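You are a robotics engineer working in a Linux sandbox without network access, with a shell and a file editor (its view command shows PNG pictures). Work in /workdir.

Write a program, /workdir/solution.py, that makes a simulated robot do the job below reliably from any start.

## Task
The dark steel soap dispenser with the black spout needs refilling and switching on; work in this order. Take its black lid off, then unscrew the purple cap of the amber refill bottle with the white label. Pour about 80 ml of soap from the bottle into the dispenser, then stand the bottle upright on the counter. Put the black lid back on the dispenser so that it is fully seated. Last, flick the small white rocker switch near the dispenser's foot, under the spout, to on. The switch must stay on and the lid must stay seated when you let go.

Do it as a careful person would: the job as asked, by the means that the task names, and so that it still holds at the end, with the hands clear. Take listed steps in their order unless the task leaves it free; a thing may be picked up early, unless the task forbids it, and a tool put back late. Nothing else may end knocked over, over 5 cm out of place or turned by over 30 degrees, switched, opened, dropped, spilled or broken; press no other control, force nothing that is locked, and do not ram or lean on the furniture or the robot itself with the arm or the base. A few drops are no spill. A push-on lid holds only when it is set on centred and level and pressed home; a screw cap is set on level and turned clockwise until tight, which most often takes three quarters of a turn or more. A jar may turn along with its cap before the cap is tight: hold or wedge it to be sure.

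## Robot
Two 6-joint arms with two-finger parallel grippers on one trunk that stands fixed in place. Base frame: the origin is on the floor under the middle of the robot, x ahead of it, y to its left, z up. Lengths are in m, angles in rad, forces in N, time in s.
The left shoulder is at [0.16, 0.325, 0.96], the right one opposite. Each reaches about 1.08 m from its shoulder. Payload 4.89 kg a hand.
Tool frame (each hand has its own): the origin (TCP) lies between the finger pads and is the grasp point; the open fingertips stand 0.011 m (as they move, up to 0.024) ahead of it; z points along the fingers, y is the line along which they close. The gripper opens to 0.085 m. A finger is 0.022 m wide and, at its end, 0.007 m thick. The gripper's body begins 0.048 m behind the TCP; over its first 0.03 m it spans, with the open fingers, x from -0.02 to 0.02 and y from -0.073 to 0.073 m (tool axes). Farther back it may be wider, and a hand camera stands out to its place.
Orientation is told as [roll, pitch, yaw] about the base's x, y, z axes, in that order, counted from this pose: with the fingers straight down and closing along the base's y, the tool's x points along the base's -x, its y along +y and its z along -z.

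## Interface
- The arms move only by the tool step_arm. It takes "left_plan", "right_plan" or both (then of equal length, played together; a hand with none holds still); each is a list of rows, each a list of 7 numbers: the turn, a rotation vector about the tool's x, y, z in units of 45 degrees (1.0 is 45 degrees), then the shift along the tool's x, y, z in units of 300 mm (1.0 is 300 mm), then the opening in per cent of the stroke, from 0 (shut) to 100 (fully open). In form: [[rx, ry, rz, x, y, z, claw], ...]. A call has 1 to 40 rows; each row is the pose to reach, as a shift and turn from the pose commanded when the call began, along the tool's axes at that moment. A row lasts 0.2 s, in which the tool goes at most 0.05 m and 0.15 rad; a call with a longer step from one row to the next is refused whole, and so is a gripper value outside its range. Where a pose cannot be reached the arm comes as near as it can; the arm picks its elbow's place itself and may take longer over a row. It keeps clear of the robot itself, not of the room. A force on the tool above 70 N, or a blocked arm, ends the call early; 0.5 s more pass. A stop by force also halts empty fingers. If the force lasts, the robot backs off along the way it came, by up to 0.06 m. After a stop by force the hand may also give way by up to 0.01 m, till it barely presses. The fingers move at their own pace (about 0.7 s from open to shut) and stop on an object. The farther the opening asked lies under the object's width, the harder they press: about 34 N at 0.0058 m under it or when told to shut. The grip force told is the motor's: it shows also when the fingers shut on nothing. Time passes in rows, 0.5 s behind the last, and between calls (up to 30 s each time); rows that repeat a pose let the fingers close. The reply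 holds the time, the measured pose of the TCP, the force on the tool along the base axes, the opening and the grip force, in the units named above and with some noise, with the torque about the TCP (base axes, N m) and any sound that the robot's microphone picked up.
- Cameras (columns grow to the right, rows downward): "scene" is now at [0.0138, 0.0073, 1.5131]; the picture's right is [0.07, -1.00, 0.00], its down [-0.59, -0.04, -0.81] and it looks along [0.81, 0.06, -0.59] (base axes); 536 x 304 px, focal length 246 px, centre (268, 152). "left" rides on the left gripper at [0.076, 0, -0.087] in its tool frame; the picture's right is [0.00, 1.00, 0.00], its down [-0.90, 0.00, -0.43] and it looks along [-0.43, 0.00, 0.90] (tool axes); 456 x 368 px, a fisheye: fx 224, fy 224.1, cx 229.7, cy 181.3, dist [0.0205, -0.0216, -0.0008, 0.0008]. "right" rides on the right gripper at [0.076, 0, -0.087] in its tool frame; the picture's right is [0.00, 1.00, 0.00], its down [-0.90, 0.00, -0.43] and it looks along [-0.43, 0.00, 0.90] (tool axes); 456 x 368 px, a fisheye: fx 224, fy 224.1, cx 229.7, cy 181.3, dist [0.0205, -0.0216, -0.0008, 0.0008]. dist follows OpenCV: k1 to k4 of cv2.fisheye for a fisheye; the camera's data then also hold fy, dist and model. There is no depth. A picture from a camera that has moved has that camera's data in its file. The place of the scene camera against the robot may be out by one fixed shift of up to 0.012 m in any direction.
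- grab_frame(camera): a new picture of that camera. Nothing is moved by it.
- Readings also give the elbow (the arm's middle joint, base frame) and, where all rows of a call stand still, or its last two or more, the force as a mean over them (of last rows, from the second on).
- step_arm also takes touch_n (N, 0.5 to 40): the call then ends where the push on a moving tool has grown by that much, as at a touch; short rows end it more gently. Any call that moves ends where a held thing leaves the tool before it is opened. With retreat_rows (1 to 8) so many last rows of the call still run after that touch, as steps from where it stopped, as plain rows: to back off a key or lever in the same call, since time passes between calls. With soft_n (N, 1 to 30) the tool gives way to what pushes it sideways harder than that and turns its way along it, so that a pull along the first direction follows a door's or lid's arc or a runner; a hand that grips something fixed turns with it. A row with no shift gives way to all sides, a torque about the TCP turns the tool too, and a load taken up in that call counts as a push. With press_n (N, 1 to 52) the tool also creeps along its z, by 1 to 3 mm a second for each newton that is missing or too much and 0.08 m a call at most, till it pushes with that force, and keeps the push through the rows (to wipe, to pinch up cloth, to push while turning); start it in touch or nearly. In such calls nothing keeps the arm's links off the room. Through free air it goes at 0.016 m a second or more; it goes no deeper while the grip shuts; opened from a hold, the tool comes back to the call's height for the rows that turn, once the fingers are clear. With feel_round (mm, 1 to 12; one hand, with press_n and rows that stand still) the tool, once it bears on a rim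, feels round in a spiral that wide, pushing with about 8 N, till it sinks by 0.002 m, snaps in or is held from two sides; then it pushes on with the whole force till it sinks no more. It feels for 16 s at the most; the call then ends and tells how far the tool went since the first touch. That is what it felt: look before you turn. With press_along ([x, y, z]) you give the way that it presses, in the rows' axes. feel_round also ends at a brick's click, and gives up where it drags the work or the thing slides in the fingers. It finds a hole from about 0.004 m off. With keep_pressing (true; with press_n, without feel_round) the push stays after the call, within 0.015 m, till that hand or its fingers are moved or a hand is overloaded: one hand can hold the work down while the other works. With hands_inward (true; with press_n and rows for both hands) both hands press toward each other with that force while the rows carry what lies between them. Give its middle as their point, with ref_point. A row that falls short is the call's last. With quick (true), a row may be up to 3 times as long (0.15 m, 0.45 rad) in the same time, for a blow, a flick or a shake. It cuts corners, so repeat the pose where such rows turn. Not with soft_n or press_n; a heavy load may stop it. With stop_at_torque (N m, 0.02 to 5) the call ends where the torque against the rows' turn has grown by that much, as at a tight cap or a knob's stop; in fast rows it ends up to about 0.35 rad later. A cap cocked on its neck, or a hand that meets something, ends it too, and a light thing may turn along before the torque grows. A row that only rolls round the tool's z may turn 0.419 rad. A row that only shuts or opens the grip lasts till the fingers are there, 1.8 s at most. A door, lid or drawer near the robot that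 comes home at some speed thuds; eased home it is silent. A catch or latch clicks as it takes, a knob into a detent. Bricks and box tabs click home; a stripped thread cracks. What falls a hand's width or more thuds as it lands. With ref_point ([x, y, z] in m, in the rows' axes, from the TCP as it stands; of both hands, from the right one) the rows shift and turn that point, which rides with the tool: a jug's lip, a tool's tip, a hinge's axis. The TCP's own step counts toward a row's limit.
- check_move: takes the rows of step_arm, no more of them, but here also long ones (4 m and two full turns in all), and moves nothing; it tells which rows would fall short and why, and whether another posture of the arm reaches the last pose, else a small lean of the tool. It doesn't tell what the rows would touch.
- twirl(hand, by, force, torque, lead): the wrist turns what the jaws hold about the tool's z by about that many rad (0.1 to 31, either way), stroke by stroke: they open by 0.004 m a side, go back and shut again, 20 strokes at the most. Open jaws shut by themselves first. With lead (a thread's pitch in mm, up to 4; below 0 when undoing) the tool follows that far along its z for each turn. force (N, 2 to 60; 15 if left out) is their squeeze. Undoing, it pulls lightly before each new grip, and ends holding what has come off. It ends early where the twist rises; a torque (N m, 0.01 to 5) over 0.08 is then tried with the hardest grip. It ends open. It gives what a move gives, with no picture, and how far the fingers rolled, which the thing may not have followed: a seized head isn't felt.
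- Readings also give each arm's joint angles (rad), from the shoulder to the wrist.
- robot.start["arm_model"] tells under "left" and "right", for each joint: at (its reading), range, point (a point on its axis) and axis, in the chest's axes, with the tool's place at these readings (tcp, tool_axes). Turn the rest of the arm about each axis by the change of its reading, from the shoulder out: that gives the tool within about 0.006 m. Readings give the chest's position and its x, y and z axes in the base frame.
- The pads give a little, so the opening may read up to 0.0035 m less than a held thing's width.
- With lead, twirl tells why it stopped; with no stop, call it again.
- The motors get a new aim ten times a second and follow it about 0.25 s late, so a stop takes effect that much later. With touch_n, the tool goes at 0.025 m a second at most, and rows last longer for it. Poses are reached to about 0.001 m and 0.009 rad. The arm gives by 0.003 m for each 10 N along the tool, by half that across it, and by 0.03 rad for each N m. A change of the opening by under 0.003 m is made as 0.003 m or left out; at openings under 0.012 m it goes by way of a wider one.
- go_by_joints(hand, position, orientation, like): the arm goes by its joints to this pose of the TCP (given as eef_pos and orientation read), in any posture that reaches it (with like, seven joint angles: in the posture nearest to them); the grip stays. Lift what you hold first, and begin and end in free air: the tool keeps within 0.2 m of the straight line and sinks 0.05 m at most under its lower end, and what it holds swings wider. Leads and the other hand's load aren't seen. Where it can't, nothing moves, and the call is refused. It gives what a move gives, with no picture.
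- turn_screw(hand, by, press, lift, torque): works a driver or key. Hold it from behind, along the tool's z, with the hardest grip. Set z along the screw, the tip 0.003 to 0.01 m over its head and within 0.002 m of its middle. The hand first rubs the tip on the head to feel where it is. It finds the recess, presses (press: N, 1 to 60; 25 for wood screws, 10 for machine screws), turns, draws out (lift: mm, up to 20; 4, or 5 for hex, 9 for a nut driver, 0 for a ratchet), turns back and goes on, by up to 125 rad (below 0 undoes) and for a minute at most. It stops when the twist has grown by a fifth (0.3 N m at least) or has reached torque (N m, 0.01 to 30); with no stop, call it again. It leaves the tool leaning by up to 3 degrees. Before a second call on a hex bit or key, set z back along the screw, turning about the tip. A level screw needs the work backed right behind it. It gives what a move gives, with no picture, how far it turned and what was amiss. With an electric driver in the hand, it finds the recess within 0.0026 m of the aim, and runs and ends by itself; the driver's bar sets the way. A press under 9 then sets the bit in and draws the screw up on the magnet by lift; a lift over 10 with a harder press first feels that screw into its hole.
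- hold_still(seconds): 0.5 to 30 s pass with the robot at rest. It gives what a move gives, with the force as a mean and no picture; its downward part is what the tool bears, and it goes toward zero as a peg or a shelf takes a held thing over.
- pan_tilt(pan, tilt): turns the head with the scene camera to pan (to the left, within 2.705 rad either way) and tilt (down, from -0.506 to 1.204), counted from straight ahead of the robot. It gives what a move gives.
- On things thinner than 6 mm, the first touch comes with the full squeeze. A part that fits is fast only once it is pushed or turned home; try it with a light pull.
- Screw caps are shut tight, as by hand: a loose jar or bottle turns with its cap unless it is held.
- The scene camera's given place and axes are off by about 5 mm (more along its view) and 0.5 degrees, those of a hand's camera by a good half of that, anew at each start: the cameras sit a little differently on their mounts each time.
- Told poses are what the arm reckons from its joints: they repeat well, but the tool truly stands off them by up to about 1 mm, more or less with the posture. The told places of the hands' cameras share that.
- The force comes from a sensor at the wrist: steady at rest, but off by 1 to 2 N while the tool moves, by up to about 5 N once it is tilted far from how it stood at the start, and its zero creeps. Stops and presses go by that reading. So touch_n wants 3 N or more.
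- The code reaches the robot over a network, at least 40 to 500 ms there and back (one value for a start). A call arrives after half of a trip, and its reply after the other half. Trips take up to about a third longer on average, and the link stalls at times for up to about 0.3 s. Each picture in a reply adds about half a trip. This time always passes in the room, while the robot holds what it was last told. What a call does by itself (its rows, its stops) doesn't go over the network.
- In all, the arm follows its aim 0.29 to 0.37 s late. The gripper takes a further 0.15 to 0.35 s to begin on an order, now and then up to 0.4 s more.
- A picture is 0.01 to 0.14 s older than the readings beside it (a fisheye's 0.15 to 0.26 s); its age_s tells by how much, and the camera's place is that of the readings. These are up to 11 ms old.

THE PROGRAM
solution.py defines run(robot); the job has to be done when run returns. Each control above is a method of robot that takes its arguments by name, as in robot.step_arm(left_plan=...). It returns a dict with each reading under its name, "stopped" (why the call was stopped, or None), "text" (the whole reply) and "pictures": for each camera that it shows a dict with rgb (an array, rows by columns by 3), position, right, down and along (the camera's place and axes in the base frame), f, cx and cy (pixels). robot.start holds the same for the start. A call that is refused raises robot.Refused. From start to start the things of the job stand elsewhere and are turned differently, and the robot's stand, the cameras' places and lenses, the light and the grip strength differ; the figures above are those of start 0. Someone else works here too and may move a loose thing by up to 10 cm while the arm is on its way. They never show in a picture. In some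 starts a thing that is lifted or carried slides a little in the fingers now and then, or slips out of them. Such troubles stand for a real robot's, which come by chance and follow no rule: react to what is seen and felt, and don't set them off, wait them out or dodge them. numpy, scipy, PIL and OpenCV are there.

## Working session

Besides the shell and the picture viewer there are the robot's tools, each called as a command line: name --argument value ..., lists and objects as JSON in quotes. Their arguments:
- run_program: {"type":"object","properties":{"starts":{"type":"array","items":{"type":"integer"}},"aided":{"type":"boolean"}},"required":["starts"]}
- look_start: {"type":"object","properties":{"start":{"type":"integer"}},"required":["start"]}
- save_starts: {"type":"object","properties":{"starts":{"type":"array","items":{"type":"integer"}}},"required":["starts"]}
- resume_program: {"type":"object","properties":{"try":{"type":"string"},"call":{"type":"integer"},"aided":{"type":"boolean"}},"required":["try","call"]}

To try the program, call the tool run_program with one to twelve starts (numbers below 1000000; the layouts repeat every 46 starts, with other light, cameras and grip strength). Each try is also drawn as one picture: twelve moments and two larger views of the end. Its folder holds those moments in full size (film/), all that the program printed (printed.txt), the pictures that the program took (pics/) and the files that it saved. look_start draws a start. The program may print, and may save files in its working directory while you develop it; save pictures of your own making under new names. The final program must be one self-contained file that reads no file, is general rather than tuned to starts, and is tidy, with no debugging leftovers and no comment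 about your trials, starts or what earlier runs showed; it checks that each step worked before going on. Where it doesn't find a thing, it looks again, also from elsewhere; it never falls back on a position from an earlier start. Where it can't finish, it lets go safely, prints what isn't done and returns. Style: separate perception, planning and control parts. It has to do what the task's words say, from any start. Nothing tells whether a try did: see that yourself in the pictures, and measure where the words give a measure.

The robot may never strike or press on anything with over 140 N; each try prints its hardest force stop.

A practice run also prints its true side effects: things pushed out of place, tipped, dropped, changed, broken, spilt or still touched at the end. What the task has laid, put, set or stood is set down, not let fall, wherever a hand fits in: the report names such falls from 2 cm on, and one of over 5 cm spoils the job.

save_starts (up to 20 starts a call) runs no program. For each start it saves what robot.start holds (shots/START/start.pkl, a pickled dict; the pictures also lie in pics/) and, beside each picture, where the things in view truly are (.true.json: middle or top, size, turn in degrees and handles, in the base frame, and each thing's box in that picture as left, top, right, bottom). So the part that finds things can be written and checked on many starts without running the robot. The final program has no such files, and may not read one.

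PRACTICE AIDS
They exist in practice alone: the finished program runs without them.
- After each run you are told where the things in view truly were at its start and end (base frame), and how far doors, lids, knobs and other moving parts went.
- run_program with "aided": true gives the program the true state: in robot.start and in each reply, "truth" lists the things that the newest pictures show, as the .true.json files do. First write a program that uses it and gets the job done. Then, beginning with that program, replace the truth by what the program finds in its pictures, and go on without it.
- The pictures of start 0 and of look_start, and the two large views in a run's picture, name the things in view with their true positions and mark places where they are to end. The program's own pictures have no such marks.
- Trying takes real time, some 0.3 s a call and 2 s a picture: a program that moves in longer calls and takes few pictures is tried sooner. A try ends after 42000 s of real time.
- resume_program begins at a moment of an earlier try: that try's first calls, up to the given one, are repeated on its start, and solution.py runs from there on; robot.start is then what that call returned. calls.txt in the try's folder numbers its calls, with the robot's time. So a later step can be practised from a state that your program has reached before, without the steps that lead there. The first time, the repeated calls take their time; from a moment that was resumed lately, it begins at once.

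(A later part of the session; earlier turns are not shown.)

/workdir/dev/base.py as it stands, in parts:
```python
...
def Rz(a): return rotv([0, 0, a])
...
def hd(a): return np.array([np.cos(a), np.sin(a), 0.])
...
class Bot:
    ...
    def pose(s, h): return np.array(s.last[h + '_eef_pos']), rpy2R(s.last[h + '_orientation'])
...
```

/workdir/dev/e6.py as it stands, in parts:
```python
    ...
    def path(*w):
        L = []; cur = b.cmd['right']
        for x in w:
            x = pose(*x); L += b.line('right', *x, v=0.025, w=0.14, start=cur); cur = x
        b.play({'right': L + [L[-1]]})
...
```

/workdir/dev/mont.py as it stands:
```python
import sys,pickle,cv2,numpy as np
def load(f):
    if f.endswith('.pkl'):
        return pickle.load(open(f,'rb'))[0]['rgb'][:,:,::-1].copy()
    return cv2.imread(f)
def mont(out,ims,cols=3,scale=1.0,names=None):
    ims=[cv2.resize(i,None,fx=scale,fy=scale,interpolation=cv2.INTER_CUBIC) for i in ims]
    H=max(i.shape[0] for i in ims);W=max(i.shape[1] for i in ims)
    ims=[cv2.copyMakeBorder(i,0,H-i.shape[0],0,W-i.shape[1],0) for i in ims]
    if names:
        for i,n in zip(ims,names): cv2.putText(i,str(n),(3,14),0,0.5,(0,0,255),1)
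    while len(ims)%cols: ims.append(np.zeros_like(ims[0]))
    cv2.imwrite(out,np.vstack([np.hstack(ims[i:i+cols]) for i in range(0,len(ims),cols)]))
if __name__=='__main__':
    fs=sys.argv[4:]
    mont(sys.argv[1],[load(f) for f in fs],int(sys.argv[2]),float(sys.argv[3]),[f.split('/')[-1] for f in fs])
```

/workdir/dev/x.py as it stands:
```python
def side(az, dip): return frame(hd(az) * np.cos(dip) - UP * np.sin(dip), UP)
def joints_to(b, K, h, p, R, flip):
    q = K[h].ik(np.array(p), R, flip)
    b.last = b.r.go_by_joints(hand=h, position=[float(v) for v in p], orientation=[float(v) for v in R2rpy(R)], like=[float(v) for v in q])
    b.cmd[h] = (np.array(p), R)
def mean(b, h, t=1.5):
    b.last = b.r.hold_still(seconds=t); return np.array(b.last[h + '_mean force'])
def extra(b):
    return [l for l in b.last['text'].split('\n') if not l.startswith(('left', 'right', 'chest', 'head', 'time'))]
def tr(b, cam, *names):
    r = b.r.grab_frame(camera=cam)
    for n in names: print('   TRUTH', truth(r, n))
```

run_program --starts '[1,2,4,5,7,9,13,16,21,27,31,34]' --aided true

```text
start 1: the program ran to its end; ended at 46 s after 28 calls; force stops 0; side effects: none; picture: runs/012_start1/film.png
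truly, at the start (base frame, m): sensor soap dispenser middle [0.812, 0.047, 0.961], turned 5.0 degrees; soap refill bottle middle [0.736, -0.115, 0.974], turned -24.0 degrees; counter top [1.03, -0.38, 0.875], turned -180.0 degrees; bottle cap middle [0.736, -0.115, 1.068], turned -24.0 degrees
truly, at the end (base frame, m): sensor soap dispenser middle [0.812, 0.047, 0.961], turned 5.0 degrees; soap refill bottle middle [0.738, -0.115, 0.974], turned -24.0 degrees; counter top [1.03, -0.38, 0.875], turned -180.0 degrees; dispenser switch middle [0.813, 0.042, 0.905], turned to -9.0 degrees (shut -9.0, open 9.0); bottle cap middle [0.738, -0.115, 1.068], turned -24.0 degrees; dispenser lid middle [0.809, 0.084, 1.032], turned 5.0 degrees; comb middle [0.944, -0.08, 0.877], turned -90.0 degrees; reading glasses middle [0.99, -0.26, 0.896], turned -85.0 degrees; makeup chest top drawer middle [0.852, -0.4, 0.77], slid to 0.0 (shut 0.0, open 0.36); hairbrush middle [1.006, 0.005, 0.895], turned -90.0 degrees; water jug middle [0.832, 0.428, 0.945], turned 20.0 degrees; silver ring middle [0.966, -0.428, 0.882], turned 180.0 degrees; trinket dish middle [0.98, -0.42, 0.884], turned 180.0 degrees; gold ring middle [0.994, -0.42, 0.882], turned 180.0 degrees
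truly, parts that move: care chest top drawer slides from 0 (shut) to 360 (open) mm: 0 at the start, 0 to 0 on the way, 0 at the end; hair dryer switch slides from 0 (shut) to 22 (open) mm: 0 at the start, 0 to 0 on the way, 0 at the end; jet button slides from 0 (shut) to 3 (open) mm: -0 at the start, -0 to -0 on the way, -0 at the end; dispenser switch turns from -9 (shut) to 9 (open) degrees: -9 at the start, -9 to -9 on the way, -9 at the end; makeup chest top drawer slides from 0 (shut) to 360 (open) mm: 0 at the start, 0 to 0 on the way, 0 at the end; roller switch turns from -9 (shut) to 9 (open) degrees: -9 at the start, -9 to -9 on the way, -9 at the end
[0.737, -0.115, 0.994] 0.0617

start 2: the program ran to its end; ended at 37 s after 28 calls; force stops 0; side effects: none; picture: runs/012_start2/film.png
truly, at the start (base frame, m): sensor soap dispenser middle [0.71, 0.143, 0.961], turned -73.0 degrees; soap refill bottle middle [0.674, -0.039, 0.974], turned 5.0 degrees; counter top [0.98, -0.38, 0.875], turned -180.0 degrees; bottle cap middle [0.674, -0.039, 1.068], turned 5.0 degrees
truly, at the end (base frame, m): sensor soap dispenser middle [0.71, 0.143, 0.961], turned -73.0 degrees; soap refill bottle middle [0.675, -0.038, 0.974], turned 5.0 degrees; counter top [0.98, -0.38, 0.875], turned -180.0 degrees; dispenser switch middle [0.705, 0.142, 0.905], turned to -9.0 degrees (shut -9.0, open 9.0); bottle cap middle [0.675, -0.038, 1.068], turned 5.0 degrees; dispenser lid middle [0.746, 0.154, 1.032], turned -73.0 degrees; comb middle [0.894, -0.08, 0.877], turned -90.0 degrees; hairbrush middle [0.956, 0.005, 0.895], turned -90.0 degrees; water jug middle [0.782, 0.428, 0.945], turned 20.0 degrees; reading glasses middle [0.94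, -0.26, 0.896], turned -85.0 degrees; care chest top drawer middle [0.802, 0.2, 0.77], slid to 0.0 (shut 0.0, open 0.36); makeup chest top drawer middle [0.802, -0.4, 0.77], slid to 0.0 (shut 0.0, open 0.36)
truly, parts that move: dispenser switch turns from -9 (shut) to 9 (open) degrees: -9 at the start, -9 to -9 on the way, -9 at the end; care chest top drawer slides from 0 (shut) to 360 (open) mm: 0 at the start, 0 to 0 on the way, 0 at the end; jet button slides from 0 (shut) to 3 (open) mm: -0 at the start, -0 to -0 on the way, -0 at the end; hair dryer switch slides from 0 (shut) to 22 (open) mm: 0 at the start, 0 to 0 on the way, 0 at the end; flosser dial turns from 0 (shut) to 160 (open) degrees: 0 at the start, 0 to 0 on the way, 0 at the end; makeup chest top drawer slides from 0 (shut) to 360 (open) mm: 0 at the start, 0 to 0 on the way, 0 at the end; roller switch turns from -9 (shut) to 9 (open) degrees: -9 at the start, -9 to -9 on the way, -9 at the end; care chest middle drawer slides from 0 (shut) to 360 (open) mm: 0 at the start, 0 to 0 on the way, 0 at the end
[0.675, -0.038, 0.994] 0.0628

start 4: the program ran to its end; ended at 33 s after 28 calls; force stops 0; side effects: none; picture: runs/012_start4/film.png
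truly, at the start (base frame, m): sensor soap dispenser middle [0.828, 0.075, 0.961], turned -116.0 degrees; soap refill bottle middle [0.74, -0.281, 0.974], turned 176.0 degrees; counter top [0.98, -0.38, 0.875], turned -180.0 degrees
truly, at the end (base frame, m): sensor soap dispenser middle [0.828, 0.075, 0.961], turned -116.0 degrees; soap refill bottle middle [0.741, -0.281, 0.974], turned 176.0 degrees; counter top [0.98, -0.38, 0.875], turned -180.0 degrees; dispenser switch middle [0.824, 0.077, 0.905], turned to -9.0 degrees (shut -9.0, open 9.0); bottle cap middle [0.741, -0.281, 1.068], turned 176.0 degrees; makeup chest top drawer middle [0.802, -0.4, 0.77], slid to 0.0 (shut 0.0, open 0.36); reading glasses middle [0.94, -0.26, 0.896], turned -85.0 degrees; silver ring middle [0.916, -0.428, 0.882], turned 180.0 degrees; trinket dish middle [0.93, -0.42, 0.884], turned 180.0 degrees; gold ring middle [0.944, -0.42, 0.882], turned 180.0 degrees; comb middle [0.894, -0.08, 0.877], turned -90.0 degrees; dental brace middle [0.926, -0.529, 0.879], turned -100.0 degrees; water jug middle [0.782, 0.428, 0.945], turned 20.0 degrees; makeup chest middle drawer middle [0.803, -0.4, 0.621], slid to 0.0 (shut 0.0, open 0.36); dispenser lid middle [0.862, 0.059, 1.032], turned -116.0 degrees; hairbrush middle [0.956, 0.005, 0.895], turned -90.0 degrees
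truly, parts that move: care chest top drawer slides from 0 (shut) to 360 (open) mm: 0 at the start, 0 to 0 on the way, 0 at the end; roller set lid turns from 0 (shut) to 100 (open) degrees: -0 at the start, -0 to -0 on the way, -0 at the end; dispenser switch turns from -9 (shut) to 9 (open) degrees: -9 at the start, -9 to -9 on the way, -9 at the end; hair dryer switch slides from 0 (shut) to 22 (open) mm: 0 at the start, 0 to 0 on the way, 0 at the end; jet button slides from 0 (shut) to 3 (open) mm: -0 at the start, -0 to -0 on the way, -0 at the end; makeup chest top drawer slides from 0 (shut) to 360 (open) mm: 0 at the start, 0 to 0 on the way, 0 at the end; makeup chest middle drawer slides from 0 (shut) to 360 (open) mm: 0 at the start, 0 to 0 on the way, 0 at the end; roller switch turns from -9 (shut) to 9 (open) degrees: -9 at the start, -9 to -9 on the way, -9 at the end
[0.74, -0.281, 0.994] 0.0619

start 5: the program ran to its end; ended at 37 s after 28 calls; force stops 0; side effects: none; picture: runs/012_start5/film.png
truly, at the start (base frame, m): sensor soap dispenser middle [0.843, 0.248, 0.961], turned -32.0 degrees; soap refill bottle middle [0.783, -0.023, 0.974], turned -174.0 degrees; counter top [1.03, -0.33, 0.875], turned 180.0 degrees; bottle cap middle [0.783, -0.023, 1.068], turned -174.0 degrees
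truly, at the end (base frame, m): sensor soap dispenser middle [0.843, 0.248, 0.961], turned -32.0 degrees; soap refill bottle middle [0.783, -0.023, 0.974], turned -173.0 degrees; counter top [1.03, -0.33, 0.875], turned 180.0 degrees; dispenser switch middle [0.84, 0.244, 0.905], turned to -9.0 degrees (shut -9.0, open 9.0); bottle cap middle [0.783, -0.023, 1.068], turned -173.0 degrees; comb middle [0.943, -0.03, 0.877], turned -90.0 degrees; reading glasses middle [0.99, -0.21, 0.896], turned -85.0 degrees; hairbrush middle [1.006, 0.055, 0.895], turned -90.0 degrees; makeup chest top drawer middle [0.852, -0.35, 0.77], slid to 0.0 (shut 0.0, open 0.36); dispenser lid middle [0.863, 0.28, 1.032], turned -32.0 degrees; care chest top drawer middle [0.852, 0.25, 0.77], slid to 0.0 (shut 0.0, open 0.36); silver ring middle [0.966, -0.378, 0.882], turned 180.0 degrees; trinket dish middle [0.98, -0.37, 0.884], turned 180.0 degrees; water jug middle [0.832, 0.478, 0.945], turned 20.0 degrees; roller switch middle [1.113, -0.16, 0.898], turned to -9.0 degrees (shut -9.0, open 9.0); gold ring middle [0.994, -0.37, 0.882], turned 180.0 degrees
truly, parts that move: care chest top drawer slides from 0 (shut) to 360 (open) mm: 0 at the start, 0 to 0 on the way, 0 at the end; jet button slides from 0 (shut) to 3 (open) mm: -0 at the start, -0 to -0 on the way, -0 at the end; flosser dial turns from 0 (shut) to 160 (open) degrees: 0 at the start, 0 to 0 on the way, 0 at the end; dispenser switch turns from -9 (shut) to 9 (open) degrees: -9 at the start, -9 to -9 on the way, -9 at the end; hair dryer switch slides from 0 (shut) to 22 (open) mm: 0 at the start, 0 to 0 on the way, 0 at the end; makeup chest top drawer slides from 0 (shut) to 360 (open) mm: 0 at the start, 0 to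 0 on the way, 0 at the end; roller switch turns from -9 (shut) to 9 (open) degrees: -9 at the start, -9 to -9 on the way, -9 at the end
[0.783, -0.023, 0.994] 0.0628

start 7: the program ran to its end; ended at 37 s after 28 calls; force stops 0; side effects: none; picture: runs/012_start7/film.png
truly, at the start (base frame, m): sensor soap dispenser middle [0.667, 0.189, 0.961], turned -109.0 degrees; soap refill bottle middle [0.819, -0.258, 0.974], turned -134.0 degrees; dispenser lid middle [0.703, 0.176, 1.032], turned -109.0 degrees
truly, at the end (base frame, m): sensor soap dispenser middle [0.667, 0.189, 0.961], turned -109.0 degrees; soap refill bottle middle [0.82, -0.257, 0.974], turned -134.0 degrees; counter top [0.98, -0.33, 0.875], turned -180.0 degrees; bottle cap middle [0.82, -0.257, 1.068], turned -134.0 degrees; makeup chest top drawer middle [0.802, -0.35, 0.77], slid to 0.0 (shut 0.0, open 0.36); reading glasses middle [0.94, -0.21, 0.896], turned -85.0 degrees; silver ring middle [0.916, -0.378, 0.882], turned 180.0 degrees; trinket dish middle [0.93, -0.37, 0.884], turned 180.0 degrees; gold ring middle [0.944, -0.37, 0.882], turned 180.0 degrees; dental brace middle [0.926, -0.479, 0.879], turned -100.0 degrees; comb middle [0.894, -0.03, 0.877], turned -90.0 degrees; dispenser lid middle [0.703, 0.176, 1.032], turned -109.0 degrees; makeup chest middle drawer middle [0.803, -0.35, 0.621], slid to 0.0 (shut 0.0, open 0.36); roller switch middle [1.064, -0.16, 0.898], turned to -9.0 degrees (shut -9.0, open 9.0); baby soother middle [0.92, -0.58, 0.896], turned -180.0 degrees; cleaner button middle [1.08, -0.4, 0.988], slid to -0.0 (shut 0.0, open 0.003)
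truly, parts that move: dispenser switch turns from -9 (shut) to 9 (open) degrees: -9 at the start, -9 to -9 on the way, -9 at the end; care chest top drawer slides from 0 (shut) to 360 (open) mm: 0 at the start, 0 to 0 on the way, 0 at the end; makeup chest top drawer slides from 0 (shut) to 360 (open) mm: 0 at the start, 0 to 0 on the way, 0 at the end; makeup chest middle drawer slides from 0 (shut) to 360 (open) mm: 0 at the start, 0 to 0 on the way, 0 at the end; roller switch turns from -9 (shut) to 9 (open) degrees: -9 at the start, -9 to -9 on the way, -9 at the end; cleaner button slides from 0 (shut) to 3 (open) mm: -0 at the start, -0 to -0 on the way, -0 at the end
[0.82, -0.257, 0.994] 0.0629

start 9: the program ran to its end; ended at 39 s after 28 calls; force stops 0; side effects: none; picture: runs/012_start9/film.png
truly, at the start (base frame, m): sensor soap dispenser middle [0.814, 0.197, 0.961], turned -179.0 degrees; soap refill bottle middle [0.722, -0.293, 0.974], turned -33.0 degrees; counter top [1.03, -0.33, 0.875], turned -180.0 degrees; bottle cap middle [0.722, -0.293, 1.068], turned -33.0 degrees
truly, at the end (base frame, m): sensor soap dispenser middle [0.814, 0.197, 0.961], turned -179.0 degrees; soap refill bottle middle [0.723, -0.293, 0.974], turned -34.0 degrees; counter top [1.03, -0.33, 0.875], turned -180.0 degrees; bottle cap middle [0.723, -0.293, 1.068], turned -34.0 degrees; makeup chest top drawer middle [0.852, -0.35, 0.77], slid to 0.0 (shut 0.0, open 0.36); silver ring middle [0.966, -0.378, 0.882], turned 180.0 degrees; trinket dish middle [0.98, -0.37, 0.884], turned 180.0 degrees; reading glasses middle [0.99, -0.21, 0.896], turned -85.0 degrees; gold ring middle [0.994, -0.37, 0.882], turned 180.0 degrees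; dispenser lid middle [0.815, 0.16, 1.032], turned -179.0 degrees; dental brace middle [0.976, -0.479, 0.879], turned -100.0 degrees; makeup chest middle drawer middle [0.853, -0.35, 0.621], slid to 0.0 (shut 0.0, open 0.36); water jug middle [0.832, 0.478, 0.945], turned 20.0 degrees; comb middle [0.944, -0.03, 0.877], turned -90.0 degrees; baby soother middle [0.97, -0.58, 0.896], turned -180.0 degrees
truly, parts that move: care chest top drawer slides from 0 (shut) to 360 (open) mm: 0 at the start, 0 to 0 on the way, 0 at the end; jet button slides from 0 (shut) to 3 (open) mm: -0 at the start, -0 to -0 on the way, -0 at the end; hair dryer switch slides from 0 (shut) to 22 (open) mm: 0 at the start, 0 to 0 on the way, 0 at the end; flosser dial turns from 0 (shut) to 160 (open) degrees: 0 at the start, 0 to 0 on the way, 0 at the end; dispenser switch turns from -9 (shut) to 9 (open) degrees: -9 at the start, -9 to -9 on the way, -9 at the end; makeup chest top drawer slides from 0 (shut) to 360 (open) mm: 0 at the start, 0 to 0 on the way, 0 at the end; makeup chest middle drawer slides from 0 (shut) to 360 (open) mm: 0 at the start, 0 to 0 on the way, 0 at the end; roller switch turns from -9 (shut) to 9 (open) degrees: -9 at the start, -9 to -9 on the way, -9 at the end
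[0.723, -0.293, 0.993] 0.062

start 13: the program ran to its end; ended at 36 s after 28 calls; force stops 0; side effects: none; picture: runs/012_start13/film.png
truly, at the start (base frame, m): sensor soap dispenser middle [0.764, 0.203, 0.961], turned 136.0 degrees; soap refill bottle middle [0.815, 0.001, 0.974], turned -30.0 degrees; counter top [1.03, -0.33, 0.875], turned -180.0 degrees; dispenser lid middle [0.738, 0.176, 1.032], turned 136.0 degrees
truly, at the end (base frame, m): sensor soap dispenser middle [0.764, 0.203, 0.961], turned 136.0 degrees; soap refill bottle middle [0.815, 0.001, 0.974], turned -26.0 degrees; counter top [1.03, -0.33, 0.875], turned -180.0 degrees; bottle cap middle [0.815, 0.001, 1.068], turned -26.0 degrees; dispenser lid middle [0.738, 0.176, 1.032], turned 136.0 degrees; comb middle [0.944, -0.03, 0.877], turned -90.0 degrees; hairbrush middle [1.006, 0.055, 0.895], turned -90.0 degrees; reading glasses middle [0.99, -0.21, 0.896], turned -85.0 degrees; care chest top drawer middle [0.852, 0.25, 0.77], slid to 0.0 (shut 0.0, open 0.36); makeup chest top drawer middle [0.852, -0.35, 0.77], slid to 0.0 (shut 0.0, open 0.36); roller switch middle [1.114, -0.16, 0.898], turned to -9.0 degrees (shut -9.0, open 9.0); silver ring middle [0.966, -0.378, 0.882], turned 180.0 degrees; trinket dish middle [0.98, -0.37, 0.884], turned 180.0 degrees; water jug middle [0.832, 0.478, 0.945], turned 20.0 degrees; gold ring middle [0.994, -0.37, 0.882], turned 180.0 degrees
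truly, parts that move: care chest top drawer slides from 0 (shut) to 360 (open) mm: 0 at the start, 0 to 0 on the way, 0 at the end; jet button slides from 0 (shut) to 3 (open) mm: -0 at the start, -0 to -0 on the way, -0 at the end; makeup chest top drawer slides from 0 (shut) to 360 (open) mm: 0 at the start, 0 to 0 on the way, 0 at the end; roller switch turns from -9 (shut) to 9 (open) degrees: -9 at the start, -9 to -9 on the way, -9 at the end; care chest middle drawer slides from 0 (shut) to 360 (open) mm: 0 at the start, 0 to 0 on the way, 0 at the end; roller set lid turns from 0 (shut) to 100 (open) degrees: -0 at the start, -0 to -0 on the way, -0 at the end
[0.815, 0.001, 0.993] 0.0632

start 16: the program ran to its end; ended at 37 s after 28 calls; force stops 0; side effects: none; picture: runs/012_start16/film.png
truly, at the start (base frame, m): sensor soap dispenser middle [0.708, 0.156, 0.961], turned -162.0 degrees; soap refill bottle middle [0.725, -0.108, 0.974], turned -115.0 degrees; counter top [0.98, -0.38, 0.875], turned -180.0 degrees; bottle cap middle [0.725, -0.108, 1.068], turned -115.0 degrees; dispenser lid middle [0.72, 0.12, 1.032], turned -162.0 degrees
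truly, at the end (base frame, m): sensor soap dispenser middle [0.708, 0.156, 0.961], turned -162.0 degrees; soap refill bottle middle [0.725, -0.106, 0.974], turned -113.0 degrees; counter top [0.98, -0.38, 0.875], turned -180.0 degrees; bottle cap middle [0.725, -0.106, 1.068], turned -113.0 degrees; comb middle [0.894, -0.08, 0.877], turned -90.0 degrees; dispenser lid middle [0.72, 0.12, 1.032], turned -162.0 degrees; reading glasses middle [0.94, -0.26, 0.896], turned -85.0 degrees; hairbrush middle [0.956, 0.005, 0.895], turned -90.0 degrees; makeup chest top drawer middle [0.802, -0.4, 0.77], slid to 0.0 (shut 0.0, open 0.36); water jug middle [0.782, 0.428, 0.945], turned 20.0 degrees; silver ring middle [0.916, -0.428, 0.882], turned 180.0 degrees; trinket dish middle [0.93, -0.42, 0.884], turned 180.0 degrees; gold ring middle [0.944, -0.42, 0.882], turned 180.0 degrees; care chest top drawer middle [0.802, 0.2, 0.77], slid to 0.0 (shut 0.0, open 0.36); roller switch middle [1.064, -0.21, 0.898], turned to -9.0 degrees (shut -9.0, open 9.0)
truly, parts that move: care chest top drawer slides from 0 (shut) to 360 (open) mm: 0 at the start, 0 to 0 on the way, 0 at the end; makeup chest top drawer slides from 0 (shut) to 360 (open) mm: 0 at the start, 0 to 0 on the way, 0 at the end; roller switch turns from -9 (shut) to 9 (open) degrees: -9 at the start, -9 to -9 on the way, -9 at the end; makeup chest middle drawer slides from 0 (shut) to 360 (open) mm: 0 at the start, 0 to 0 on the way, 0 at the end
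[0.725, -0.106, 0.994] 0.0616

start 21: the program ran to its end; ended at 36 s after 28 calls; force stops 0; side effects: none; picture: runs/012_start21/film.png
truly, at the start (base frame, m): sensor soap dispenser middle [0.833, -0.003, 0.961], turned 20.0 degrees; soap refill bottle middle [0.711, -0.088, 0.974], turned 23.0 degrees; counter top [1.03, -0.33, 0.875], turned -180.0 degrees; bottle cap middle [0.711, -0.088, 1.068], turned 23.0 degrees
truly, at the end (base frame, m): sensor soap dispenser middle [0.833, -0.003, 0.961], turned 20.0 degrees; soap refill bottle middle [0.712, -0.087, 0.974], turned 23.0 degrees; counter top [1.03, -0.33, 0.875], turned -180.0 degrees; dispenser switch middle [0.835, -0.008, 0.905], turned to -9.0 degrees (shut -9.0, open 9.0); bottle cap middle [0.712, -0.087, 1.068], turned 23.0 degrees; dispenser lid middle [0.82, 0.032, 1.032], turned 20.0 degrees; comb middle [0.944, -0.03, 0.877], turned -90.0 degrees; makeup chest top drawer middle [0.852, -0.35, 0.77], slid to 0.0 (shut 0.0, open 0.36); reading glasses middle [0.99, -0.21, 0.896], turned -85.0 degrees; hairbrush middle [1.006, 0.055, 0.895], turned -90.0 degrees; water jug middle [0.832, 0.478, 0.945], turned 20.0 degrees; silver ring middle [0.966, -0.378, 0.882], turned 180.0 degrees; trinket dish middle [0.98, -0.37, 0.884], turned 180.0 degrees
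truly, parts that move: care chest top drawer slides from 0 (shut) to 360 (open) mm: 0 at the start, 0 to 0 on the way, 0 at the end; roller set lid turns from 0 (shut) to 100 (open) degrees: -0 at the start, -0 to -0 on the way, -0 at the end; roller switch turns from -9 (shut) to 9 (open) degrees: -9 at the start, -9 to -9 on the way, -9 at the end; hair dryer switch slides from 0 (shut) to 22 (open) mm: 0 at the start, 0 to 0 on the way, 0 at the end; dispenser switch turns from -9 (shut) to 9 (open) degrees: -9 at the start, -9 to -9 on the way, -9 at the end; makeup chest top drawer slides from 0 (shut) to 360 (open) mm: 0 at the start, 0 to 0 on the way, 0 at the end
[0.712, -0.087, 0.993] 0.0631

start 27: the program ran to its end; ended at 39 s after 28 calls; force stops 0; side effects: none; picture: runs/012_start27/film.png
truly, at the start (base frame, m): sensor soap dispenser middle [0.722, 0.146, 0.961], turned 92.0 degrees; soap refill bottle middle [0.66, -0.249, 0.974], turned 112.0 degrees; counter top [0.98, -0.33, 0.875], turned -180.0 degrees; bottle cap middle [0.66, -0.249, 1.068], turned 112.0 degrees; dispenser lid middle [0.685, 0.145, 1.032], turned 92.0 degrees
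truly, at the end (base frame, m): sensor soap dispenser middle [0.722, 0.146, 0.961], turned 92.0 degrees; soap refill bottle middle [0.66, -0.249, 0.974], turned 113.0 degrees; counter top [0.98, -0.33, 0.875], turned -180.0 degrees; bottle cap middle [0.66, -0.249, 1.068], turned 113.0 degrees; makeup chest top drawer middle [0.802, -0.35, 0.77], slid to 0.0 (shut 0.0, open 0.36); dispenser lid middle [0.685, 0.145, 1.032], turned 92.0 degrees; silver ring middle [0.916, -0.378, 0.882], turned 180.0 degrees; reading glasses middle [0.94, -0.21, 0.896], turned -85.0 degrees; trinket dish middle [0.93, -0.37, 0.884], turned 180.0 degrees; water jug middle [0.782, 0.478, 0.945], turned 20.0 degrees; gold ring middle [0.944, -0.37, 0.882], turned 180.0 degrees; comb middle [0.894, -0.03, 0.877], turned -90.0 degrees; makeup chest middle drawer middle [0.803, -0.35, 0.621], slid to 0.0 (shut 0.0, open 0.36); dental brace middle [0.926, -0.479, 0.879], turned -100.0 degrees
truly, parts that move: care chest top drawer slides from 0 (shut) to 360 (open) mm: 0 at the start, 0 to 0 on the way, 0 at the end; makeup chest top drawer slides from 0 (shut) to 360 (open) mm: 0 at the start, 0 to 0 on the way, 0 at the end; makeup chest middle drawer slides from 0 (shut) to 360 (open) mm: 0 at the start, 0 to 0 on the way, 0 at the end; roller switch turns from -9 (shut) to 9 (open) degrees: -9 at the start, -9 to -9 on the way, -9 at the end; dispenser switch turns from -9 (shut) to 9 (open) degrees: -9 at the start, -9 to -9 on the way, -9 at the end
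[0.66, -0.249, 0.995] 0.0626

start 31: the program ran to its end; ended at 48 s after 28 calls; force stops 0; side effects: none; picture: runs/012_start31/film.png
truly, at the start (base frame, m): sensor soap dispenser middle [0.857, 0.132, 0.961], turned -153.0 degrees; soap refill bottle middle [0.774, -0.301, 0.974], turned 172.0 degrees; counter top [1.08, -0.33, 0.875], turned 180.0 degrees; bottle cap middle [0.774, -0.301, 1.068], turned 172.0 degrees
truly, at the end (base frame, m): sensor soap dispenser middle [0.857, 0.132, 0.961], turned -153.0 degrees; soap refill bottle middle [0.774, -0.301, 0.974], turned 172.0 degrees; counter top [1.08, -0.33, 0.875], turned 180.0 degrees; dispenser switch middle [0.855, 0.137, 0.905], turned to -9.0 degrees (shut -9.0, open 9.0); bottle cap middle [0.774, -0.301, 1.068], turned 172.0 degrees; makeup chest top drawer middle [0.902, -0.35, 0.77], slid to 0.0 (shut 0.0, open 0.36); silver ring middle [1.016, -0.378, 0.882], turned 180.0 degrees; trinket dish middle [1.03, -0.37, 0.884], turned 180.0 degrees; reading glasses middle [1.04, -0.21, 0.896], turned -85.0 degrees; gold ring middle [1.044, -0.37, 0.882], turned 180.0 degrees; dental brace middle [1.026, -0.48, 0.879], turned -100.0 degrees; makeup chest middle drawer middle [0.902, -0.35, 0.621], slid to 0.0 (shut 0.0, open 0.36); comb middle [0.993, -0.03, 0.877], turned -90.0 degrees; baby soother middle [1.02, -0.58, 0.896], turned 180.0 degrees
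truly, parts that move: care chest top drawer slides from 0 (shut) to 360 (open) mm: 0 at the start, 0 to 0 on the way, 0 at the end; hair dryer switch slides from 0 (shut) to 22 (open) mm: 0 at the start, 0 to 0 on the way, 0 at the end; dispenser switch turns from -9 (shut) to 9 (open) degrees: -9 at the start, -9 to -9 on the way, -9 at the end; jet button slides from 0 (shut) to 3 (open) mm: -0 at the start, -0 to -0 on the way, -0 at the end; makeup chest top drawer slides from 0 (shut) to 360 (open) mm: 0 at the start, 0 to 0 on the way, 0 at the end; makeup chest middle drawer slides from 0 (shut) to 360 (open) mm: 0 at the start, 0 to 0 on the way, 0 at the end; roller switch turns from -9 (shut) to 9 (open) degrees: -9 at the start, -9 to -9 on the way, -9 at the end
[0.774, -0.301, 0.994] 0.0616

start 34: the program ran to its end; ended at 41 s after 28 calls; force stops 0; side effects: none; picture: runs/012_start34/film.png
truly, at the start (base frame, m): sensor soap dispenser middle [0.737, 0.155, 0.961], turned -128.0 degrees; soap refill bottle middle [0.688, 0.002, 0.974], turned 179.0 degrees; counter top [1.03, -0.33, 0.875], turned -180.0 degrees; bottle cap middle [0.688, 0.002, 1.068], turned 178.0 degrees; dispenser lid middle [0.766, 0.132, 1.032], turned -128.0 degrees
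truly, at the end (base frame, m): sensor soap dispenser middle [0.737, 0.155, 0.961], turned -128.0 degrees; soap refill bottle middle [0.689, 0.003, 0.974], turned 178.0 degrees; counter top [1.03, -0.33, 0.875], turned -180.0 degrees; dispenser switch middle [0.733, 0.159, 0.905], turned to -9.0 degrees (shut -9.0, open 9.0); bottle cap middle [0.689, 0.003, 1.068], turned 178.0 degrees; dispenser lid middle [0.766, 0.132, 1.032], turned -128.0 degrees; comb middle [0.944, -0.03, 0.877], turned -90.0 degrees; reading glasses middle [0.99, -0.21, 0.896], turned -85.0 degrees; hairbrush middle [1.006, 0.055, 0.895], turned -90.0 degrees; water jug middle [0.832, 0.478, 0.945], turned 20.0 degrees; care chest top drawer middle [0.852, 0.25, 0.77], slid to 0.0 (shut 0.0, open 0.36); makeup chest top drawer middle [0.852, -0.35, 0.77], slid to 0.0 (shut 0.0, open 0.36)
truly, parts that move: care chest top drawer slides from 0 (shut) to 360 (open) mm: 0 at the start, 0 to 0 on the way, 0 at the end; dispenser switch turns from -9 (shut) to 9 (open) degrees: -9 at the start, -9 to -9 on the way, -9 at the end; makeup chest top drawer slides from 0 (shut) to 360 (open) mm: 0 at the start, 0 to 0 on the way, 0 at the end; care chest middle drawer slides from 0 (shut) to 360 (open) mm: 0 at the start, 0 to 0 on the way, 0 at the end
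[0.689, 0.003, 0.994] 0.0633
```

```bash
cd /workdir
python3 - <<'EOF'
import sys,glob
sys.path.insert(0,'dev')
from mont import *
ims=[];N=[]
for s in (1,2,4,5,7,9,13,16,21,27,31,34):
    D=pickle.load(open(f'runs/012_start{s}/data.pkl','rb'))
    ims.append(D['br1']['pic']['rgb'][150:260,165:295,::-1]);N.append(f'{s}')
mont('v/a.png',ims,6,2.3,N)
EOF
```

```text
(no output)
```

View /workdir/v/a.png

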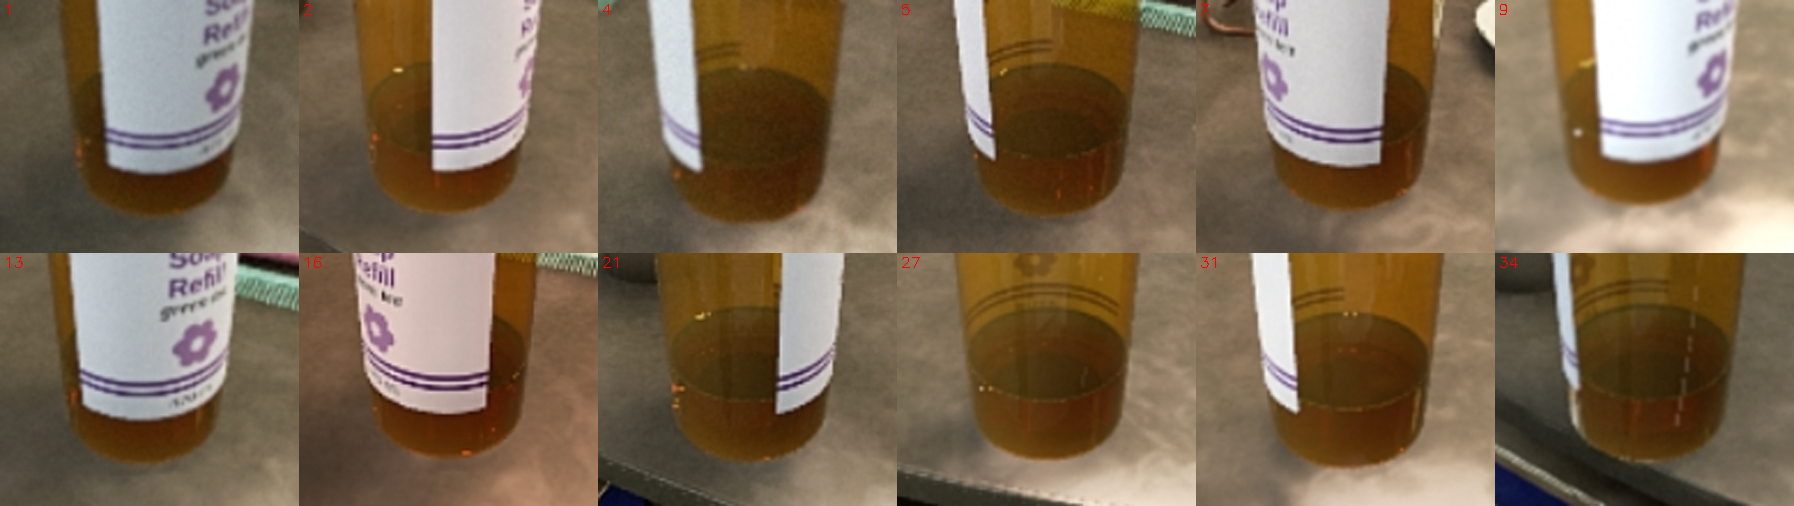

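```bash
cd /workdir/dev && cat > p_cam.py <<'EOF'
class View:
    """One picture with its camera geometry."""

    def __init__(self, picture, shift=None, hand=None):
        self.rgb = np.asarray(picture["rgb"])
        self.axes = np.column_stack([picture["right"], picture["down"], picture["along"]])
        self.origin = np.array(picture["position"], float)
        if shift is not None:
            self.origin = self.origin + self.axes @ shift
        self.focal = np.array([picture["f"], picture.get("fy", picture["f"])])
        self.centre = np.array([picture["cx"], picture["cy"]]) - PIXEL_ORIGIN
        self.dist = picture["dist"] if picture.get("model") == "fisheye" else None
        self.hand = hand
        self.colour = cv2.GaussianBlur(self.rgb.astype(np.float32), (0, 0), 0.7)
        self.tone = np.log(self.colour + 30.0)
        self.usable = np.ones(self.rgb.shape[:2], np.uint8)

    def project(self, points):
        local = (np.asarray(points, float) - self.origin) @ self.axes
        if self.dist is None:
            return local[..., :2] / np.maximum(local[..., 2:], 1e-3) * self.focal + self.centre
        radial = np.linalg.norm(local[..., :2], axis=-1, keepdims=True) + 1e-12
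        angle = np.arctan2(radial, local[..., 2:])
        return local[..., :2] / radial * self.bend(np.minimum(angle, 1.5)) * self.focal + self.centre

    def bend(self, angle):
        return angle * (1 + sum(k * angle ** (2 * i + 2) for i, k in enumerate(self.dist)))

    def rays(self, pixels):
        flat = (np.asarray(pixels, float) - self.centre) / self.focal
        if self.dist is None:
            local = np.concatenate([flat, np.ones_like(flat[..., :1])], axis=-1)
        else:
            radial = np.linalg.norm(flat, axis=-1, keepdims=True) + 1e-12
            angle = radial.copy()
            for _ in range(6):
                angle += radial - self.bend(angle)
            local = np.concatenate([flat / radial * np.sin(angle), np.cos(angle)], axis=-1)
        return unit(local) @ self.axes.T

    def on_level(self, pixels, z):
        rays = self.rays(pixels)
        return self.origin + rays * (z - self.origin[2]) / rays[..., 2:]

    def sees(self, pixels):
        return sample(self.usable, pixels, cv2.INTER_NEAREST) > 0


def sample(image, pixels, mode=cv2.INTER_LINEAR):
    """Image values at pixel positions of any shape; zero outside the picture."""
    grid = np.asarray(pixels, np.float32).reshape(-1, 2)
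    count = len(grid)
    grid = np.pad(grid, ((0, 256 - count % 256), (0, 0))).reshape(-1, 256, 2)
    values = cv2.remap(image, grid, None, mode).reshape(-1, *image.shape[2:])[:count]
    return values.reshape(np.shape(pixels)[:-1] + image.shape[2:])
EOF
cat > dv.py <<'EOF'
import sys,glob,pickle,json,os
sys.path.insert(0,'/workdir/dev')
from mont import mont
exec(open('/workdir/dev/base.py').read())
def unit(v):
    v=np.asarray(v,float); return v/np.linalg.norm(v,axis=-1,keepdims=True)
PIXEL_ORIGIN=0.5
exec(open('/workdir/dev/p_cam.py').read())
def data():
    out={}
    for f in sorted(glob.glob('/workdir/runs/01[12]_start*/data.pkl')):
        out[int(f.split('start')[1].split('/')[0])]=pickle.load(open(f,'rb'))
    return out
def tdisp(T):
    d=T['sensor soap dispenser']; sp=np.radians(d['yaw']-90)
    c=np.array(T['dispenser lid']['centre']) if 'dispenser lid' in T else np.array(d['centre'])-0.038*hd(sp)
    c[2]=0.875; return c,sp
def tbot(T):
    c=np.array(T['soap refill bottle']['centre']); c[2]-=0.099; return c
def overlay(v,P,box=None,k=4,pad=12,col=(0,0,255),gain=1.0):
    uv=v.project(P) if P.shape[-1]==3 else P
    if box is None:
        lo=np.maximum(uv.min(0)-pad,0).astype(int); hi=np.minimum(uv.max(0)+pad,v.rgb.shape[1::-1]).astype(int)
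    else: lo,hi=np.array(box[:2]),np.array(box[2:])
    im=(255*(v.rgb[lo[1]:hi[1],lo[0]:hi[0],::-1]/255.)**(1/gain)).astype(np.uint8)
    im=cv2.resize(im,None,fx=k,fy=k,interpolation=cv2.INTER_CUBIC)
    for u in uv: cv2.circle(im,tuple(np.round((u-lo+0.5)*k-0.5).astype(int).tolist()),1,col,-1)
    return im
def seg(a,b,n=8): return np.linspace(a,b,n)
EOF
cat > /tmp/t.py <<'EOF'
exec(open('/workdir/dev/dv.py').read())
D=data(); ims=[]
for s,n in ((8,'dl1'),(2,'br0'),(7,'dl1'),(13,'br0')):
    e=D[s][n]; v=View(e['pic']); p,R=e['pose']; w=e['width']/2
    P=[]
    for sg in(-1,1):
        a=lambda x,y,z:np.array([x,sg*(w+y),z])
        P+=[seg(a(.011,0,.011),a(-.011,0,.011)),seg(a(.011,0,.011),a(.011,.007,.011),3),seg(a(.011,0,.011),a(.011,0,-.026)),seg(a(.011,.007,.011),a(.011,.007,-.026)),seg(a(-.011,0,.011),a(-.011,0,-.026))]
    P=np.vstack(P)@R.T+p
    ims.append(overlay(v,P,(95,200,175,300),4,gain=1.6)); ims.append(overlay(v,P,(285,200,365,300),4,gain=1.6))
mont('/workdir/v/a.png',ims,4)
EOF
python3 /tmp/t.py
```

```text
(no output)
```

View /workdir/v/a.png

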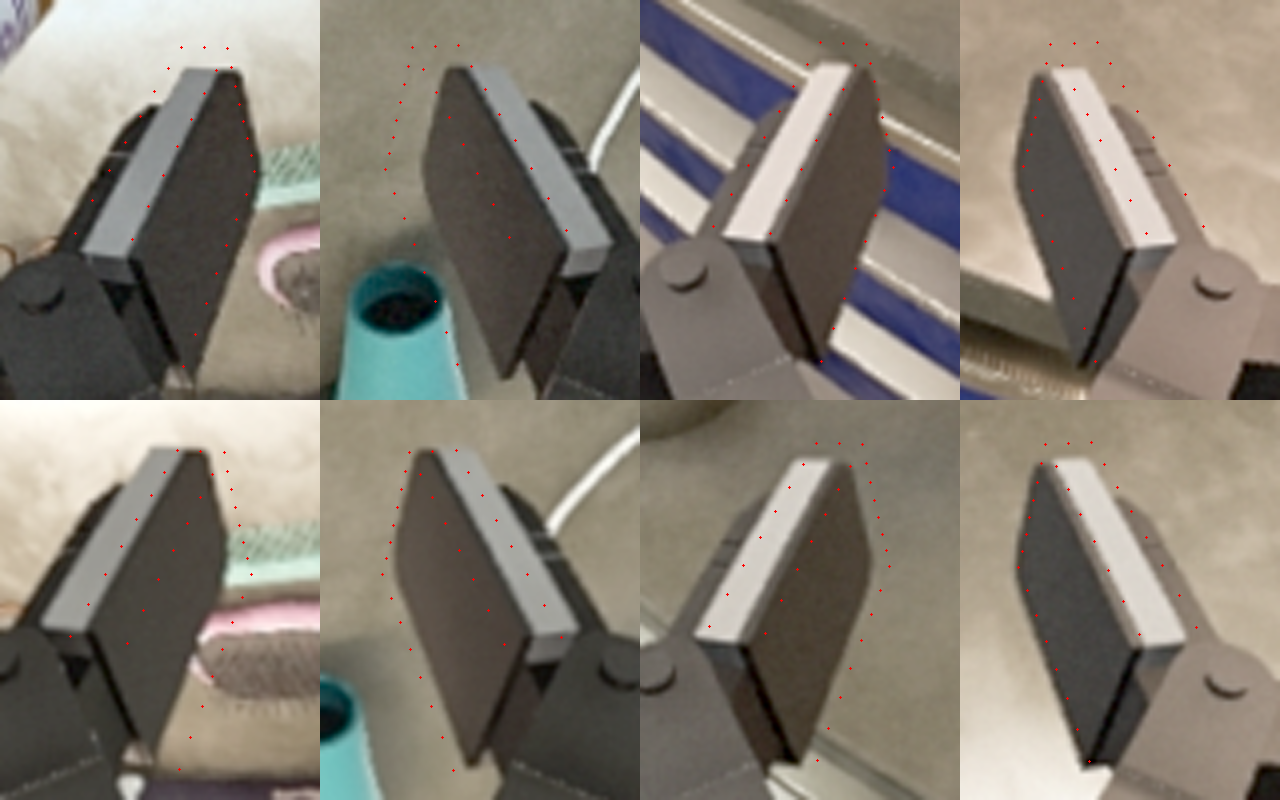

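```bash
cd /workdir/dev && cat > /tmp/t.py <<'EOF'
exec(open('/workdir/dev/dv.py').read())
from scipy.optimize import least_squares
D=data()
# told mounting
M=[]
for s,d in D.items():
    for n in ('dl1','br0'):
        e=d[n]; v=View(e['pic']); p,R=e['pose']; M.append(np.r_[R.T@(v.origin-p), R.T@v.axes[:,2],R.T@v.axes[:,0], v.focal, v.centre])
M=np.array(M); print(M.mean(0),M.std(0))
def finger(w,q):
    # q: x, y_in, y_out, z_tip, z_back, pad inner y, pad half x, pad tip z
    P=[];T=[];S=[];G=[]
    for sg in(-1,1):
        a=lambda x,y,z:np.array([x,sg*(w/2+y),z])
        x,yi,yo,zt,zb,yp,xp,zp=q
        for g,(A,B,n,s) in enumerate(((a(x,yi,zt),a(x,yi,zb),10,1),(a(x,yo,zt),a(x,yo,zb),10,0),(a(x,yi,zt),a(x,yo,zt),3,0),(a(x,yi,zb),a(x,yo,zb),3,0),(a(xp,yp,zp),a(-xp,yp,zp),6,0),(a(-xp,yp,zp),a(-xp,yp,zb),8,0))):
            u=(np.arange(n)+1)/(n+1); P.append(A+u[:,None]*(B-A)); T.append(np.tile(unit(B-A),(n,1))); G+=[g]*n
    return np.vstack(P),np.vstack(T),np.array(G)
def normals(v,P,T):
    uv=v.project(P); t=unit(v.project(P+1e-4*T)-uv); return uv,np.stack([-t[...,1],t[...,0]],-1),t
def strength(v,uv,n,t,steps):
    at=uv[:,None]+n[:,None]*steps[None,:,None]
    g=sum(sample(v.tone,at+t[:,None]*k+n[:,None]*.5)-sample(v.tone,at+t[:,None]*k-n[:,None]*.5) for k in(-1,0,1))/3
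    return np.linalg.norm(g,axis=-1)
q=np.array([.011,.002,.007,.011,-.0265,0,.011,.011])
E=[(s,n) for s in D for n in ('sl','dl0','dl1','sr','br0','br1')]
V={k:View(D[k[0]][k[1]]['pic']) for k in E}
key=lambda k:(k[0],'r' in k[1])
shift={}
g=np.arange(-.009,.0091,.001)
for k0 in sorted(set(map(key,E))):
    sc=0; C=np.array(np.meshgrid(g,g,g)).reshape(3,-1).T
    for k in E:
        if key(k)!=k0: continue
        e=D[k[0]][k[1]]; p,R=e['pose']; v=V[k]; P,T,G=finger(e['width'],q); P=P@R.T+p; T=T@R.T
        uv,n,t=normals(v,P,T); U=v.project(P[None]-(C@v.axes.T)[:,None])
        gr=np.linalg.norm(sample(v.tone,U+n)-sample(v.tone,U-n),axis=-1); sc=sc+(gr/(gr+.3)).mean(1)
    shift[k0]=C[np.argmax(sc)]
K=sorted(shift)
for it in range(4):
    obs=[]
    for k in E:
        e=D[k[0]][k[1]]; p,R=e['pose']; v=V[k]; P,T,G=finger(e['width'],q); P=P@R.T+p-v.axes@shift[key(k)]; T=T@R.T
        uv,n,t=normals(v,P,T); st=np.arange(-2,2.01,.125); s=strength(v,uv,n,t,st); j=s.argmax(1); ok=(j>0)&(j<len(st)-1)&(s.max(1)>.08)
        obs.append((k,uv+n*st[j][:,None],n,ok))
    def res(x):
        r=[]
        for k,tg,n,ok in obs:
            e=D[k[0]][k[1]]; p,R=e['pose']; v=V[k]; i=K.index(key(k)); P,T,G=finger(e['width'],x[:8]/1e3)
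            r.append((((v.project(P@R.T+p-v.axes@x[8+3*i:11+3*i]/1e3)-tg)*n).sum(1))[ok])
        return np.r_[np.concatenate(r),x[8:]/3,(x[:8]-[11,2,7,11,-26.5,0,11,11])/.5]
    r=least_squares(res,np.r_[q,np.concatenate([shift[k] for k in K])]*1e3,loss='soft_l1',f_scale=.5,max_nfev=6)
    q=r.x[:8]/1e3
    for i,k in enumerate(K): shift[k]=r.x[8+3*i:11+3*i]/1e3
    print(q*1e3,np.median(np.abs(r.fun)))
S=np.array([shift[k] for k in K])*1e3; print(S.mean(0),S.std(0))
pickle.dump(shift,open('/workdir/dev/shift.pkl','wb'))
ims=[]
for s,n in ((8,'dl1'),(2,'dl0'),(7,'dl2'),(4,'dl1'),(13,'br0'),(21,'br0'),(27,'br1'),(31,'br0')):
    e=D[s][n]; v=View(e['pic'],shift[key((s,n))]); c,sp=tdisp(e['truth']); a=np.linspace(0,2*np.pi,40)[:,None]
    circ=lambda ra,rb,z,x=0:np.hstack([x+ra*np.cos(a),rb*np.sin(a),z+0*a])
    if 'dl' in n:
        P=[circ(.028,.035,.164),circ(.036,.036,.15,.002),circ(.036,.036,0,.002)]+[seg([.03,y,z],[.108,y,z]) for y in(-.016,.016) for z in(.155,.172)]
        P=np.vstack(P)@Rz(sp).T+c
        ims.append(overlay(v,P,None,3,gain=1.5))
    else:
        c=tbot(e['truth']); P=np.vstack([circ(.033,.033,0),circ(.033,.033,.13),circ(.017,.017,.201),circ(.017,.017,.185)])+c
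        ims.append(overlay(v,P,None,2,gain=1.5))
mont('/workdir/v/a.png',ims,4)
EOF
time python3 /tmp/t.py
```

```text
[  0.0764   0.0001  -0.0868  -0.4302  -0.0002   0.9027  -0.0004   1.       0.0001 224.     224.1    229.2    180.8   ] [0.0002 0.0005 0.0006 0.0008 0.0009 0.0004 0.001  0.     0.001  0.     0.     0.     0.    ]
[ 10.0624   2.2456   7.9777  11.0624 -25.3025   0.4704  10.7936  11.772 ] 0.2859928408870447
[  9.4718   3.2149   9.1152  10.9222 -25.4438   1.0807  11.0874  11.3738] 0.2786299693414812
[  9.4103   3.2976   9.2131  10.9009 -25.3108   1.129   11.108   11.4463] 0.2695683349222543
[  9.3952   3.2923   9.2075  10.8943 -25.2814   1.1107  11.1007  11.4446] 0.2577099412657995
[-0.1085 -0.3403 -1.8857] [1.9141 1.7844 3.0312]
real	0m39.370s
user	0m42.460s
sys	0m0.575s
```

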